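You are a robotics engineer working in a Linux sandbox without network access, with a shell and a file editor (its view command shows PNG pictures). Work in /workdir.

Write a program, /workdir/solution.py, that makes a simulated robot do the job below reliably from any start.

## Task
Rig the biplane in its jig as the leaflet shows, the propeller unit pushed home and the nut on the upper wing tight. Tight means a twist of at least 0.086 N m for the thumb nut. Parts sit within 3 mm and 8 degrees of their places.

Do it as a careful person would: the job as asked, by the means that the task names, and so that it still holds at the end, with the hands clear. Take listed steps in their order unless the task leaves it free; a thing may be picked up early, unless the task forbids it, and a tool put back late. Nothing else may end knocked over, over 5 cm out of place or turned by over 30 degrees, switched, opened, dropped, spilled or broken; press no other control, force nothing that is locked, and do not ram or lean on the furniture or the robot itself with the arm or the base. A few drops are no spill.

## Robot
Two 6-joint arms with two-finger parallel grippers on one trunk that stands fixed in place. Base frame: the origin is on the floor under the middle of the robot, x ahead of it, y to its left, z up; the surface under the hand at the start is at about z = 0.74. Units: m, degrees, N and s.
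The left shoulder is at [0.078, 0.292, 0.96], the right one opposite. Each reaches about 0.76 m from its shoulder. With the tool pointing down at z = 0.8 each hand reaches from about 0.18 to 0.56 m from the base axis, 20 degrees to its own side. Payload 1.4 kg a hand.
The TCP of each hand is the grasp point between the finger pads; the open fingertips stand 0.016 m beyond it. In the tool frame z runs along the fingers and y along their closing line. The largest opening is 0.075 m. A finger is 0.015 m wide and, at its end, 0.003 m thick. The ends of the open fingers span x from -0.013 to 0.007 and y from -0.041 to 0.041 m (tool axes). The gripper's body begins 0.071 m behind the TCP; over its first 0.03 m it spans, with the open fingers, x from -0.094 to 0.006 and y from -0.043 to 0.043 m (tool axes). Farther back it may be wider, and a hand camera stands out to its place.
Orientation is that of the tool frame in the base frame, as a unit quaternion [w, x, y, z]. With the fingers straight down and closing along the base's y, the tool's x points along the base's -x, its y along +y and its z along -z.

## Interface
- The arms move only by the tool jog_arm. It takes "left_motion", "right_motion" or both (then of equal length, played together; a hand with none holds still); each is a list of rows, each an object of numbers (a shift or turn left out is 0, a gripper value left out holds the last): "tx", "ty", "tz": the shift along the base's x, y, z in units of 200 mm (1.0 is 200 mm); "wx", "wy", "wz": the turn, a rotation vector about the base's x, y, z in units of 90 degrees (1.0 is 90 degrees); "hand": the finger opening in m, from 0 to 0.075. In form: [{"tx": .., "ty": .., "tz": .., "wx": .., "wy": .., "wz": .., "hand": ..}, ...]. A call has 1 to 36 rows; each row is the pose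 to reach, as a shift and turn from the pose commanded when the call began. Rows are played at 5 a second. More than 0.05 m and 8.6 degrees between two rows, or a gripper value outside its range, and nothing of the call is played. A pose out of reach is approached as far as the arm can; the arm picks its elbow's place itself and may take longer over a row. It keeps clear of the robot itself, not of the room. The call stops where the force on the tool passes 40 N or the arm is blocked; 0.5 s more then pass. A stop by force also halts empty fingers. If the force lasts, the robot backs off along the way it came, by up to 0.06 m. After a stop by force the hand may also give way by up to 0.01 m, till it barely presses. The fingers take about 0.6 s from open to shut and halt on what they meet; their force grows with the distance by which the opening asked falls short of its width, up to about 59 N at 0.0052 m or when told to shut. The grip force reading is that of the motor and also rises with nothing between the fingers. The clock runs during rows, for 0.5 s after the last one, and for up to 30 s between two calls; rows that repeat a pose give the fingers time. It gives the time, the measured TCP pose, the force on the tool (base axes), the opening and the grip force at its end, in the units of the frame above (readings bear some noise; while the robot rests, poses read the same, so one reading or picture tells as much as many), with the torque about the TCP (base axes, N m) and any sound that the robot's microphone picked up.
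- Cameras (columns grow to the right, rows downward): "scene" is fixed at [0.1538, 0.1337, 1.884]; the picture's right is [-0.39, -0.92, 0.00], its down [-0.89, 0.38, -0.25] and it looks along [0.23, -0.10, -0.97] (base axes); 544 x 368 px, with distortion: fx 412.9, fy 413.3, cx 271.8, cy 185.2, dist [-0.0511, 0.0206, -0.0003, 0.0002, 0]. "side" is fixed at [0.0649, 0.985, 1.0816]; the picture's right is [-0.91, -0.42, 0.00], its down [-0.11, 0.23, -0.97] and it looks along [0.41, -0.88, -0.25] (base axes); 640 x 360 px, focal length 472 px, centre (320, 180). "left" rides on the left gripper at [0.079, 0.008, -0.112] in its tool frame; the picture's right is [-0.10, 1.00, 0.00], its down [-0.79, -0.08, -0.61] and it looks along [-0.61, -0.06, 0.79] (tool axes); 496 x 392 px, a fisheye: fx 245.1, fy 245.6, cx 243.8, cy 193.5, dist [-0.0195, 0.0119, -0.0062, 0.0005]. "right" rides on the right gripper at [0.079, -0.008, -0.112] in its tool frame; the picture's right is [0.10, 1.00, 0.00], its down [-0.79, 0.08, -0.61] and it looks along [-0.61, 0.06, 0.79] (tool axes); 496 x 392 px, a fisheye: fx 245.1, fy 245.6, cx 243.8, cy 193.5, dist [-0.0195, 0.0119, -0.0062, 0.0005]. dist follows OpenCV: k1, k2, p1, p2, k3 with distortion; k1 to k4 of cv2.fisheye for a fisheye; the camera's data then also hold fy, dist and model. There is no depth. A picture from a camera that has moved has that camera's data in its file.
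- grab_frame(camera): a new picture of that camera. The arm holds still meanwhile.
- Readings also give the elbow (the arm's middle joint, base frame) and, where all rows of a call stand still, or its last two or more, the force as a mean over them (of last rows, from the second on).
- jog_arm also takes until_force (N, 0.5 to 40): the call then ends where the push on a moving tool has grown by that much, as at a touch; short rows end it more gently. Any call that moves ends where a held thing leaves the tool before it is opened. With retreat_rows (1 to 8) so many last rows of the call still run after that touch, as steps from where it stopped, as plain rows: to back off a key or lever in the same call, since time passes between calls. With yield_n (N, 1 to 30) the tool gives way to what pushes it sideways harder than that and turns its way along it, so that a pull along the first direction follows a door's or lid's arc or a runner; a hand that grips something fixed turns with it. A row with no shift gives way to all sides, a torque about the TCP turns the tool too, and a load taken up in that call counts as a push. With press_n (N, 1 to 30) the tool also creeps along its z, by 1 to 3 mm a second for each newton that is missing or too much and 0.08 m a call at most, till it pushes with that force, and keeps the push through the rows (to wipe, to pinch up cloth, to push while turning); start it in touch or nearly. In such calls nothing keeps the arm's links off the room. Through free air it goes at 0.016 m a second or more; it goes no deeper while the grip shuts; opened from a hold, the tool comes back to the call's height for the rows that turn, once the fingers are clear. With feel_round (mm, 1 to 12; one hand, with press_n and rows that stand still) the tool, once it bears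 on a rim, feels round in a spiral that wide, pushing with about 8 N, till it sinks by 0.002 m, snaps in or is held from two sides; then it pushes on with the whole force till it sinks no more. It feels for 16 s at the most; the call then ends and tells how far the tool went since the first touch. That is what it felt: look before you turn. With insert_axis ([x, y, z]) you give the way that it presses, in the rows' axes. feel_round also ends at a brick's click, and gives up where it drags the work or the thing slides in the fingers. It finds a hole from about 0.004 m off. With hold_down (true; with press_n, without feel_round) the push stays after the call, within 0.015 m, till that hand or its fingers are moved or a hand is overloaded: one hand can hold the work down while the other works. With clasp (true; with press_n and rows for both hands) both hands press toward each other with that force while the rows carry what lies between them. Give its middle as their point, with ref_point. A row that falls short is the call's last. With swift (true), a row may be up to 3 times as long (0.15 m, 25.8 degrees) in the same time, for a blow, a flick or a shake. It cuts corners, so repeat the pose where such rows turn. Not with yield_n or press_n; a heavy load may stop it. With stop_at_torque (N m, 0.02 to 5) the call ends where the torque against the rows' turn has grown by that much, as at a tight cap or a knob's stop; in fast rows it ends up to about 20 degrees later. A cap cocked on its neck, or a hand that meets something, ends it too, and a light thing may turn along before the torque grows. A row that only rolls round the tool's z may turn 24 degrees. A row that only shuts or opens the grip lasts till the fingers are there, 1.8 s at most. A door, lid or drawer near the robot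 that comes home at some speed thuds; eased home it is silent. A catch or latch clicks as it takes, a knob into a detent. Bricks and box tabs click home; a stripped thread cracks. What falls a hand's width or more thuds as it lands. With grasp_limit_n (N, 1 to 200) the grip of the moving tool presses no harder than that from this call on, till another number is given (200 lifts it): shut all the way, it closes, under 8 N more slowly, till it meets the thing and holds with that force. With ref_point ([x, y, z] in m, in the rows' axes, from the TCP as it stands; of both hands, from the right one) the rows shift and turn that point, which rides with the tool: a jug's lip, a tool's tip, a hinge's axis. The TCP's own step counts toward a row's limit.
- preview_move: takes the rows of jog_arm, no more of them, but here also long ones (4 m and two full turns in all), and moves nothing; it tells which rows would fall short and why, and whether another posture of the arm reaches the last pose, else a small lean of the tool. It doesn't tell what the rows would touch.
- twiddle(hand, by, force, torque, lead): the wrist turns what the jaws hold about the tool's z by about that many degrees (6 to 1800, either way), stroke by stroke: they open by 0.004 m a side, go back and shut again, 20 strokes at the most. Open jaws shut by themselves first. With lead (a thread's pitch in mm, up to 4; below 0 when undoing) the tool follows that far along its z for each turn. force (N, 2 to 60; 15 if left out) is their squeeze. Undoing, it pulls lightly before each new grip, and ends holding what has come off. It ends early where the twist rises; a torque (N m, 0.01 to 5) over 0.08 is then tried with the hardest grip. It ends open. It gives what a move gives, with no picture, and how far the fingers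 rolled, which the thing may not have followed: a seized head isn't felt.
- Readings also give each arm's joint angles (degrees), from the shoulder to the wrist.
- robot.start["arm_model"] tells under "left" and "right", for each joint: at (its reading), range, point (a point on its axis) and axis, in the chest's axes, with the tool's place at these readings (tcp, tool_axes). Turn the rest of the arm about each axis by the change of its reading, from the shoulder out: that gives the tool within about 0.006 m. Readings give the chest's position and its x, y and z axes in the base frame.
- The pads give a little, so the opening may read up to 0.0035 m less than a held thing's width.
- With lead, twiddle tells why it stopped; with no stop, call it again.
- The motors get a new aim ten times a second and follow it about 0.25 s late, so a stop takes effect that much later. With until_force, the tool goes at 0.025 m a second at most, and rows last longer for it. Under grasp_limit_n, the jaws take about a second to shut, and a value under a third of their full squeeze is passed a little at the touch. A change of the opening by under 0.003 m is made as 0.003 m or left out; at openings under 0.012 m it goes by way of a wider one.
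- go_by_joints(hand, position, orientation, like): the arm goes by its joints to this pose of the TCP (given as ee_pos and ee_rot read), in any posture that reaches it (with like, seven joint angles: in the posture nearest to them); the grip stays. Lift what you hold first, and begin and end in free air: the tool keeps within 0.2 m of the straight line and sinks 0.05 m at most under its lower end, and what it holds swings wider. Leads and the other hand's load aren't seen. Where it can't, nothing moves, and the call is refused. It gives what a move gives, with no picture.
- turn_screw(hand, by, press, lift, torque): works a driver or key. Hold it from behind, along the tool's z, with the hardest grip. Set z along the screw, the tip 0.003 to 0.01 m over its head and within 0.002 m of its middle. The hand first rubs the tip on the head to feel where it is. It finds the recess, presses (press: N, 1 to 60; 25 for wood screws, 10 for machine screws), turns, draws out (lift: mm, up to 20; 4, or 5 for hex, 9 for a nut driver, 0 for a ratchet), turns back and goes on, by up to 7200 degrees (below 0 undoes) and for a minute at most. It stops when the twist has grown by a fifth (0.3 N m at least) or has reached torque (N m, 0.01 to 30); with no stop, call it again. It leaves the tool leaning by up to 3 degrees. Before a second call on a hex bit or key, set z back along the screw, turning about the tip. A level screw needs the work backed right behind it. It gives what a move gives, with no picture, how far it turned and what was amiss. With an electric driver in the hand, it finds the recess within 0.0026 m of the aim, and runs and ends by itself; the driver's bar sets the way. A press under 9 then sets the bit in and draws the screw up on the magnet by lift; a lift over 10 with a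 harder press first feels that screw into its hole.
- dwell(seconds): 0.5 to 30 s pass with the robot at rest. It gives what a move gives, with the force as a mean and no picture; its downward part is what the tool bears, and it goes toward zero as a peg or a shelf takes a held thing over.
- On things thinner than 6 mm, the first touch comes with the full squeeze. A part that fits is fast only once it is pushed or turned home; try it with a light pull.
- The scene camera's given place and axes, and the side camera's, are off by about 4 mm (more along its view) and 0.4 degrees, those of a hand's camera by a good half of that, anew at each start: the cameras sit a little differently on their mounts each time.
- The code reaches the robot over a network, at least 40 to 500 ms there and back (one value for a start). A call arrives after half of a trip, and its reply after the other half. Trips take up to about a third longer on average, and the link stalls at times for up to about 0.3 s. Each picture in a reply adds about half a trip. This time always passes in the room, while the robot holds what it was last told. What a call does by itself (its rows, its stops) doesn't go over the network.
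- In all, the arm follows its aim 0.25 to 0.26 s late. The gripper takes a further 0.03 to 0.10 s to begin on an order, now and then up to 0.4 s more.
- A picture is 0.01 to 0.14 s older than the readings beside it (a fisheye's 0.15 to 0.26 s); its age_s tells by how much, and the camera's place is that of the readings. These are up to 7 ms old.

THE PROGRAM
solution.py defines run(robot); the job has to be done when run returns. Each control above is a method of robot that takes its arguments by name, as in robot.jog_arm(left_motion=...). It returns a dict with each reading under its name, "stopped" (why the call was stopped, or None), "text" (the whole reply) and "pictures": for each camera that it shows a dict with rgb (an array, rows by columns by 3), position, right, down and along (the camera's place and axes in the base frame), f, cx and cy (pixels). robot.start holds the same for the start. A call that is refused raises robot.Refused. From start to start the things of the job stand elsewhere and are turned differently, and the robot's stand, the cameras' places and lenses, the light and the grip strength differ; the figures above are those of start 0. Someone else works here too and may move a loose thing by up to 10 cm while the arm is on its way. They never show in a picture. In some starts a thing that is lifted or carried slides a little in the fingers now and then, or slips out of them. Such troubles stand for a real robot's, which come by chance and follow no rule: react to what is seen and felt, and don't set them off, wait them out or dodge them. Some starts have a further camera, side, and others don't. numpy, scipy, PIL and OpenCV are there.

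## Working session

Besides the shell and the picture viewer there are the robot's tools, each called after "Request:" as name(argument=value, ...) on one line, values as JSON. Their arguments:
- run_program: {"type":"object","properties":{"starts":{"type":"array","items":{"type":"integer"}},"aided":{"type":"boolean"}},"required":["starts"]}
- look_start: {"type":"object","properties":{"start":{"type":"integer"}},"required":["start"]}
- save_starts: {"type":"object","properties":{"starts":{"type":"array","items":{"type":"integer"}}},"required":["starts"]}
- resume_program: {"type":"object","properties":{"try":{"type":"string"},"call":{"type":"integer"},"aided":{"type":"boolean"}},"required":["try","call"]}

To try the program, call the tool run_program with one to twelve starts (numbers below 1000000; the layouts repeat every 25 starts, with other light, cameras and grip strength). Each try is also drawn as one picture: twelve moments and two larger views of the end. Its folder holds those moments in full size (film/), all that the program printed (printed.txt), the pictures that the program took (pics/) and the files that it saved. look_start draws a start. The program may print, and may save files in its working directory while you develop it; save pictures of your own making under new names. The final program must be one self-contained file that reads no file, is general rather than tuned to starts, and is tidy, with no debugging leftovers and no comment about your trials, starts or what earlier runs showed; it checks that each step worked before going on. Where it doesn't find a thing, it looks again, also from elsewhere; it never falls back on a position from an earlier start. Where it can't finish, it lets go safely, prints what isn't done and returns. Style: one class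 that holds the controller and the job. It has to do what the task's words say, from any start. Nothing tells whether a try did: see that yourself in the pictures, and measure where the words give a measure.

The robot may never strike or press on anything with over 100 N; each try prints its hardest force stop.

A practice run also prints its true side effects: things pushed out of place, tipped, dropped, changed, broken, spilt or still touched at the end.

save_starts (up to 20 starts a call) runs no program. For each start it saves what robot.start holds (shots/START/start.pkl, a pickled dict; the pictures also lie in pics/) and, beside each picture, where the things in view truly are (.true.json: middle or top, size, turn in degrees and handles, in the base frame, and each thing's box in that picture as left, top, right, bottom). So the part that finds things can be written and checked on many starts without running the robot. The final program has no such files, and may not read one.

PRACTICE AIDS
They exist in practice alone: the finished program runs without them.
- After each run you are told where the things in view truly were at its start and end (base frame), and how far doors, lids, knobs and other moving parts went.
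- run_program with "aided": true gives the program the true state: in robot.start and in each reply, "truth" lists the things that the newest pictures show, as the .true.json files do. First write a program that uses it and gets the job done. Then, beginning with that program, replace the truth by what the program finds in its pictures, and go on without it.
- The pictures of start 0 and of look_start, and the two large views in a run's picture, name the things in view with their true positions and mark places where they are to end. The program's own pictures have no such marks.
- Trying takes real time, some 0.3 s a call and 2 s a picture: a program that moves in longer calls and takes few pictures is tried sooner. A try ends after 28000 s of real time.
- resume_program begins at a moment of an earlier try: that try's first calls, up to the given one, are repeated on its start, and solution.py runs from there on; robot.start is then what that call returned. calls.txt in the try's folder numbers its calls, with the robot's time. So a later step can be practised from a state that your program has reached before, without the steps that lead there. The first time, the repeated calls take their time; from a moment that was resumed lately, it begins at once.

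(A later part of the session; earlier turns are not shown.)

Request:
run_program(starts=[27,28,30,31], aided=true)

```text
start 27: the program ran to its end; ended at 182 s after 77 calls; force stops 0; side effects: biplane nut is still touched; picture: runs/040_start27/film.png
truly, at the start (base frame, m): lower wing middle [0.395, 0.22, 0.76], turned -90.0 degrees; upper wing middle [0.477, 0.22, 0.757], turned -90.0 degrees; tailplane middle [0.557, 0.22, 0.756], turned -90.0 degrees; fuselage middle [0.403, -0.335, 0.774], turned 88.0 degrees; wing strut middle [0.537, -0.414, 0.775], turned -90.0 degrees; wing strut middle [0.537, -0.45, 0.775], turned -90.0 degrees; wing pylon middle [0.638, -0.366, 0.751], turned -179.0 degrees; tail fin middle [0.542, -0.486, 0.77], turned -90.0 degrees; propeller unit middle [0.457, -0.452, 0.756], turned -92.0 degrees; thumb nut middle [0.365, -0.157, 0.746], turned 141.0 degrees; mailing box lid flap middle [0.3, -0.631, 0.741], turned to 0.0 degrees (shut 90.0, open 0.0); mailing box left lid wing middle [0.191, -0.721, 0.741], turned to 0.0 degrees (shut 90.0, open 0.0); mailing box lid middle [0.3, -0.723, 0.741], turned to 0.0 degrees (shut 90.0, open 0.0); mailing box right lid wing middle [0.409, -0.721, 0.741], turned to 0.0 degrees (shut 90.0, open 0.0); mailing box left back ear middle [0.181, -0.821, 0.741], turned to 0.0 degrees (shut 90.0, open 0.0); mailing box back wall middle [0.3, -0.82, 0.741], turned to -0.0 degrees (shut 90.0, open 0.0)
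truly, at the end (base frame, m): lower wing middle [0.395, 0.22, 0.76], turned -90.0 degrees; upper wing middle [0.477, 0.22, 0.757], turned -90.0 degrees; tailplane middle [0.557, 0.22, 0.756], turned -90.0 degrees; fuselage middle [0.359, -0.327, 0.773], turned 176.0 degrees; wing strut middle [0.537, -0.414, 0.775], turned -90.0 degrees; wing strut middle [0.537, -0.45, 0.775], turned -90.0 degrees; wing pylon middle [0.638, -0.366, 0.751], turned -179.0 degrees; tail fin middle [0.542, -0.486, 0.77], turned -90.0 degrees; propeller unit middle [0.457, -0.452, 0.756], turned -92.0 degrees; thumb nut middle [0.185, -0.359, 0.974], turned 2.0 degrees; mailing box lid flap middle [0.3, -0.631, 0.741], turned to 0.0 degrees (shut 90.0, open 0.0); mailing box left lid wing middle [0.191, -0.721, 0.741], turned to 0.0 degrees (shut 90.0, open 0.0)
truly, parts that move: mailing box lid flap turns from 90 (shut) to 0 (open) degrees: 0 at the start, 0 to 0 on the way, 0 at the end; mailing box left lid wing turns from 90 (shut) to 0 (open) degrees: 0 at the start, 0 to 0 on the way, 0 at the end; mailing box lid turns from 90 (shut) to 0 (open) degrees: 0 at the start, 0 to 0 on the way, 0 at the end; mailing box right lid wing turns from 90 (shut) to 0 (open) degrees: 0 at the start, 0 to 0 on the way, 0 at the end; mailing box left back ear turns from 90 (shut) to 0 (open) degrees: 0 at the start, 0 to 0 on the way, 0 at the end; mailing box back wall turns from 90 (shut) to 0 (open) degrees: -0 at the start, -0 to -0 on the way, -0 at the end; mailing box right back ear turns from 90 (shut) to 0 (open) degrees: 0 at the start, 0 to 0 on the way, 0 at the end
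Not done: lower wing not fitted, fuselage not fitted, tailplane not fitted, fin not fitted, propeller not fitted, pylon not fitted, left strut not fitted, right strut not fitted, upper wing not fitted, nut not fitted, nut not tight, there is no room to put the nut down

start 28: the program ran to its end; ended at 621 s after 185 calls; force stops 0; side effects: biplane body on the floor; picture: runs/040_start28/film.png
truly, at the start (base frame, m): lower wing middle [0.395, 0.42, 0.76], turned -90.0 degrees; upper wing middle [0.477, 0.42, 0.757], turned -90.0 degrees; tailplane middle [0.557, 0.42, 0.756], turned -90.0 degrees; fuselage middle [0.47, 0.098, 0.78], turned -115.0 degrees; wing strut middle [0.537, -0.214, 0.775], turned -90.0 degrees; wing strut middle [0.537, -0.25, 0.775], turned -90.0 degrees; wing pylon middle [0.328, 0.091, 0.751], turned 172.0 degrees; tail fin middle [0.542, -0.286, 0.77], turned -90.0 degrees; propeller unit middle [0.411, -0.25, 0.771], turned -90.0 degrees; thumb nut middle [0.356, -0.016, 0.746], turned -54.0 degrees; mailing box lid flap middle [0.3, -0.431, 0.741], turned to 0.0 degrees (shut 90.0, open 0.0); mailing box lid middle [0.3, -0.523, 0.741], turned to 0.0 degrees (shut 90.0, open 0.0); mailing box left lid wing middle [0.191, -0.521, 0.741], turned to 0.0 degrees (shut 90.0, open 0.0); mailing box right lid wing middle [0.409, -0.521, 0.741], turned to 0.0 degrees (shut 90.0, open 0.0); mailing box back wall middle [0.3, -0.62, 0.741], turned to -0.0 degrees (shut 90.0, open 0.0); mailing box left back ear middle [0.181, -0.621, 0.741], turned to 0.0 degrees (shut 90.0, open 0.0)
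truly, at the end (base frame, m): lower wing middle [0.395, 0.42, 0.76], turned -90.0 degrees; upper wing middle [0.477, 0.42, 0.757], turned -90.0 degrees; tailplane middle [0.557, 0.42, 0.756], turned -90.0 degrees; fuselage middle [0.165, -0.143, 0.059], turned -153.0 degrees; wing strut middle [0.537, -0.214, 0.775], turned -90.0 degrees; wing strut middle [0.537, -0.25, 0.775], turned -90.0 degrees; wing pylon middle [0.328, 0.091, 0.751], turned 172.0 degrees; tail fin middle [0.542, -0.286, 0.77], turned -90.0 degrees; propeller unit middle [0.411, -0.25, 0.771], turned -90.0 degrees; thumb nut middle [0.424, -0.021, 0.746], turned -50.0 degrees; mailing box lid flap middle [0.3, -0.431, 0.741], turned to 0.0 degrees (shut 90.0, open 0.0); mailing box left lid wing middle [0.191, -0.521, 0.741], turned to 0.0 degrees (shut 90.0, open 0.0); mailing box lid middle [0.3, -0.523, 0.741], turned to 0.0 degrees (shut 90.0, open 0.0); mailing box left back ear middle [0.181, -0.621, 0.741], turned to 0.0 degrees (shut 90.0, open 0.0); mailing box right lid wing middle [0.409, -0.521, 0.741], turned to 0.0 degrees (shut 90.0, open 0.0); mailing box back wall middle [0.3, -0.62, 0.741], turned to -0.0 degrees (shut 90.0, open 0.0)
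truly, parts that move: mailing box lid flap turns from 90 (shut) to 0 (open) degrees: 0 at the start, 0 to 0 on the way, 0 at the end; mailing box lid turns from 90 (shut) to 0 (open) degrees: 0 at the start, 0 to 0 on the way, 0 at the end; mailing box left lid wing turns from 90 (shut) to 0 (open) degrees: 0 at the start, 0 to 0 on the way, 0 at the end; mailing box right lid wing turns from 90 (shut) to 0 (open) degrees: 0 at the start, 0 to 0 on the way, 0 at the end; mailing box back wall turns from 90 (shut) to 0 (open) degrees: -0 at the start, -0 to -0 on the way, -0 at the end; mailing box left back ear turns from 90 (shut) to 0 (open) degrees: 0 at the start, 0 to 0 on the way, 0 at the end; mailing box right back ear turns from 90 (shut) to 0 (open) degrees: 0 at the start, 0 to 0 on the way, 0 at the end
Not done: lower wing not fitted, fuselage not fitted, tailplane not fitted, fin not fitted, propeller not fitted, pylon not fitted, left strut not fitted, right strut not fitted, upper wing not fitted, nut not fitted, nut not tight, the fuselage wasn't found

start 30: the program ran to its end; ended at 1679 s after 817 calls; force stops 0; side effects: none; picture: runs/040_start30/film.png
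truly, at the start (base frame, m): lower wing middle [0.345, 0.42, 0.76], turned -90.0 degrees; upper wing middle [0.427, 0.42, 0.757], turned -90.0 degrees; tailplane middle [0.507, 0.42, 0.756], turned -90.0 degrees; fuselage middle [0.41, 0.133, 0.778], turned 115.0 degrees; wing strut middle [0.487, -0.214, 0.775], turned -90.0 degrees; wing strut middle [0.487, -0.25, 0.775], turned -90.0 degrees; wing pylon middle [0.564, -0.321, 0.751], turned -32.0 degrees; tail fin middle [0.492, -0.286, 0.77], turned -90.0 degrees; propeller unit middle [0.361, -0.25, 0.771], turned -90.0 degrees; thumb nut middle [0.6, -0.267, 0.746], turned 135.0 degrees; mailing box lid flap middle [0.25, -0.431, 0.741], turned to 0.0 degrees (shut 90.0, open 0.0); mailing box lid middle [0.25, -0.523, 0.741], turned to 0.0 degrees (shut 90.0, open 0.0); mailing box right lid wing middle [0.359, -0.52, 0.741], turned to 0.0 degrees (shut 90.0, open 0.0); mailing box left lid wing middle [0.141, -0.52, 0.741], turned to 0.0 degrees (shut 90.0, open 0.0); mailing box back wall middle [0.25, -0.62, 0.741], turned to -0.0 degrees (shut 90.0, open 0.0); mailing box right back ear middle [0.369, -0.62, 0.741], turned to 0.0 degrees (shut 90.0, open 0.0)
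truly, at the end (base frame, m): lower wing middle [0.415, 0.115, 0.79], turned -90.0 degrees; upper wing middle [0.427, 0.42, 0.757], turned -90.0 degrees; tailplane middle [0.531, 0.115, 0.814], turned -91.0 degrees; fuselage middle [0.454, 0.115, 0.802], turned -90.0 degrees; wing strut middle [0.487, -0.214, 0.775], turned -90.0 degrees; wing strut middle [0.487, -0.25, 0.775], turned -90.0 degrees; wing pylon middle [0.447, -0.202, 0.751], turned -2.0 degrees; tail fin middle [0.536, 0.115, 0.829], turned -90.0 degrees; propeller unit middle [0.345, 0.116, 0.8], turned -91.0 degrees; thumb nut middle [0.6, -0.267, 0.746], turned 135.0 degrees; mailing box lid flap middle [0.25, -0.431, 0.741], turned to 0.0 degrees (shut 90.0, open 0.0); mailing box left lid wing middle [0.141, -0.52, 0.741], turned to 0.0 degrees (shut 90.0, open 0.0); mailing box lid middle [0.25, -0.523, 0.741], turned to 0.0 degrees (shut 90.0, open 0.0); mailing box right lid wing middle [0.359, -0.52, 0.741], turned to 0.0 degrees (shut 90.0, open 0.0); mailing box left back ear middle [0.131, -0.621, 0.741], turned to 0.0 degrees (shut 90.0, open 0.0); mailing box back wall middle [0.25, -0.62, 0.741], turned to -0.0 degrees (shut 90.0, open 0.0)
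truly, parts that move: mailing box lid flap turns from 90 (shut) to 0 (open) degrees: 0 at the start, 0 to 0 on the way, 0 at the end; mailing box lid turns from 90 (shut) to 0 (open) degrees: 0 at the start, 0 to 0 on the way, 0 at the end; mailing box right lid wing turns from 90 (shut) to 0 (open) degrees: 0 at the start, 0 to 0 on the way, 0 at the end; mailing box left lid wing turns from 90 (shut) to 0 (open) degrees: 0 at the start, 0 to 0 on the way, 0 at the end; mailing box back wall turns from 90 (shut) to 0 (open) degrees: -0 at the start, -0 to -0 on the way, -0 at the end; mailing box right back ear turns from 90 (shut) to 0 (open) degrees: 0 at the start, 0 to 0 on the way, 0 at the end; mailing box left back ear turns from 90 (shut) to 0 (open) degrees: 0 at the start, 0 to 0 on the way, 0 at the end; pendant lamp rocker turns from -7 (shut) to 7 (open) degrees: 7 at the start, 7 to 7 on the way, 7 at the end
Not done: pylon not fitted, left strut not fitted, right strut not fitted, upper wing not fitted, nut not fitted, nut not tight, the pylon couldn't be gripped

start 31: the program ran to its end; ended at 662 s after 187 calls; force stops 0; side effects: biplane body on the floor; picture: runs/040_start31/film.png
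truly, at the start (base frame, m): lower wing middle [0.406, 0.32, 0.76], turned -90.0 degrees; upper wing middle [0.477, 0.32, 0.757], turned -90.0 degrees; tailplane middle [0.557, 0.32, 0.756], turned -90.0 degrees; fuselage middle [0.578, -0.179, 0.775], turned -157.0 degrees; wing strut middle [0.537, -0.314, 0.775], turned -90.0 degrees; wing strut middle [0.537, -0.35, 0.775], turned -90.0 degrees; wing pylon middle [0.337, -0.266, 0.751], turned -85.0 degrees; tail fin middle [0.542, -0.386, 0.77], turned -90.0 degrees; propeller unit middle [0.411, -0.35, 0.771], turned -90.0 degrees; thumb nut middle [0.694, -0.286, 0.746], turned -67.0 degrees; mailing box lid flap middle [0.3, -0.531, 0.741], turned to 0.0 degrees (shut 90.0, open 0.0); mailing box left lid wing middle [0.191, -0.62, 0.741], turned to 0.0 degrees (shut 90.0, open 0.0); mailing box lid middle [0.3, -0.623, 0.741], turned to 0.0 degrees (shut 90.0, open 0.0); mailing box right lid wing middle [0.409, -0.62, 0.741], turned to 0.0 degrees (shut 90.0, open 0.0); mailing box back wall middle [0.3, -0.72, 0.741], turned to -0.0 degrees (shut 90.0, open 0.0); mailing box left back ear middle [0.181, -0.72, 0.741], turned to 0.0 degrees (shut 90.0, open 0.0)
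truly, at the end (base frame, m): lower wing middle [0.406, 0.32, 0.76], turned -90.0 degrees; upper wing middle [0.477, 0.32, 0.757], turned -90.0 degrees; tailplane middle [0.557, 0.32, 0.756], turned -90.0 degrees; fuselage middle [0.198, -0.189, 0.03], turned 123.0 degrees; wing strut middle [0.537, -0.314, 0.775], turned -90.0 degrees; wing strut middle [0.537, -0.35, 0.775], turned -90.0 degrees; wing pylon middle [0.337, -0.266, 0.751], turned -85.0 degrees; tail fin middle [0.542, -0.386, 0.77], turned -90.0 degrees; propeller unit middle [0.411, -0.35, 0.771], turned -90.0 degrees; thumb nut middle [0.694, -0.286, 0.746], turned -67.0 degrees; mailing box lid flap middle [0.3, -0.531, 0.741], turned to 0.0 degrees (shut 90.0, open 0.0); mailing box left lid wing middle [0.191, -0.62, 0.741], turned to 0.0 degrees (shut 90.0, open 0.0); mailing box lid middle [0.3, -0.623, 0.741], turned to 0.0 degrees (shut 90.0, open 0.0); mailing box right lid wing middle [0.409, -0.62, 0.741], turned to 0.0 degrees (shut 90.0, open 0.0); mailing box left back ear middle [0.181, -0.72, 0.741], turned to 0.0 degrees (shut 90.0, open 0.0)
truly, parts that move: mailing box lid flap turns from 90 (shut) to 0 (open) degrees: 0 at the start, 0 to 0 on the way, 0 at the end; mailing box left lid wing turns from 90 (shut) to 0 (open) degrees: 0 at the start, 0 to 0 on the way, 0 at the end; mailing box lid turns from 90 (shut) to 0 (open) degrees: 0 at the start, 0 to 0 on the way, 0 at the end; mailing box right lid wing turns from 90 (shut) to 0 (open) degrees: 0 at the start, 0 to 0 on the way, 0 at the end; mailing box back wall turns from 90 (shut) to 0 (open) degrees: -0 at the start, -0 to -0 on the way, -0 at the end; mailing box left back ear turns from 90 (shut) to 0 (open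) degrees: 0 at the start, 0 to 0 on the way, 0 at the end; pendant lamp rocker turns from -7 (shut) to 7 (open) degrees: 7 at the start, 7 to 7 on the way, 7 at the end; mailing box right back ear turns from 90 (shut) to 0 (open) degrees: 0 at the start, 0 to 0 on the way, 0 at the end
Not done: lower wing not fitted, fuselage not fitted, tailplane not fitted, fin not fitted, propeller not fitted, pylon not fitted, left strut not fitted, right strut not fitted, upper wing not fitted, nut not fitted, nut not tight, the fuselage wasn't found
```

```bash
cd /workdir && ls runs | tail -8 && wc -l src/*.py && cat tools/lg.sh
```

```text
036_start9
037_start9
038_start9
039_start9
040_start27
040_start28
040_start30
040_start31
   185 src/a_geometry.py
   262 src/b_models.py
   246 src/c_vision.py
    75 src/d_kit.py
   392 src/e_sense.py
   219 src/f_move.py
   485 src/g_hold.py
    77 src/g_nut.py
   262 src/h_job.py
   182 src/z_dev.py
  2385 total
#!/bin/bash
# lg.sh run [from] [to] : log without looks and nudges
f=$(ls -d /workdir/runs/$1* | head -1)/log.txt
awk -v a=${2:-0} -v b=${3:-999999} '{ if (match($0,/^\[[0-9]+\]/)) n=substr($0,2,RLENGTH-2)+0; if (n>=a && n<=b) print }' $f | grep -v -e "${V:-look \|nudge\|swing lead}" | cut -c1-${W:-180}
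```

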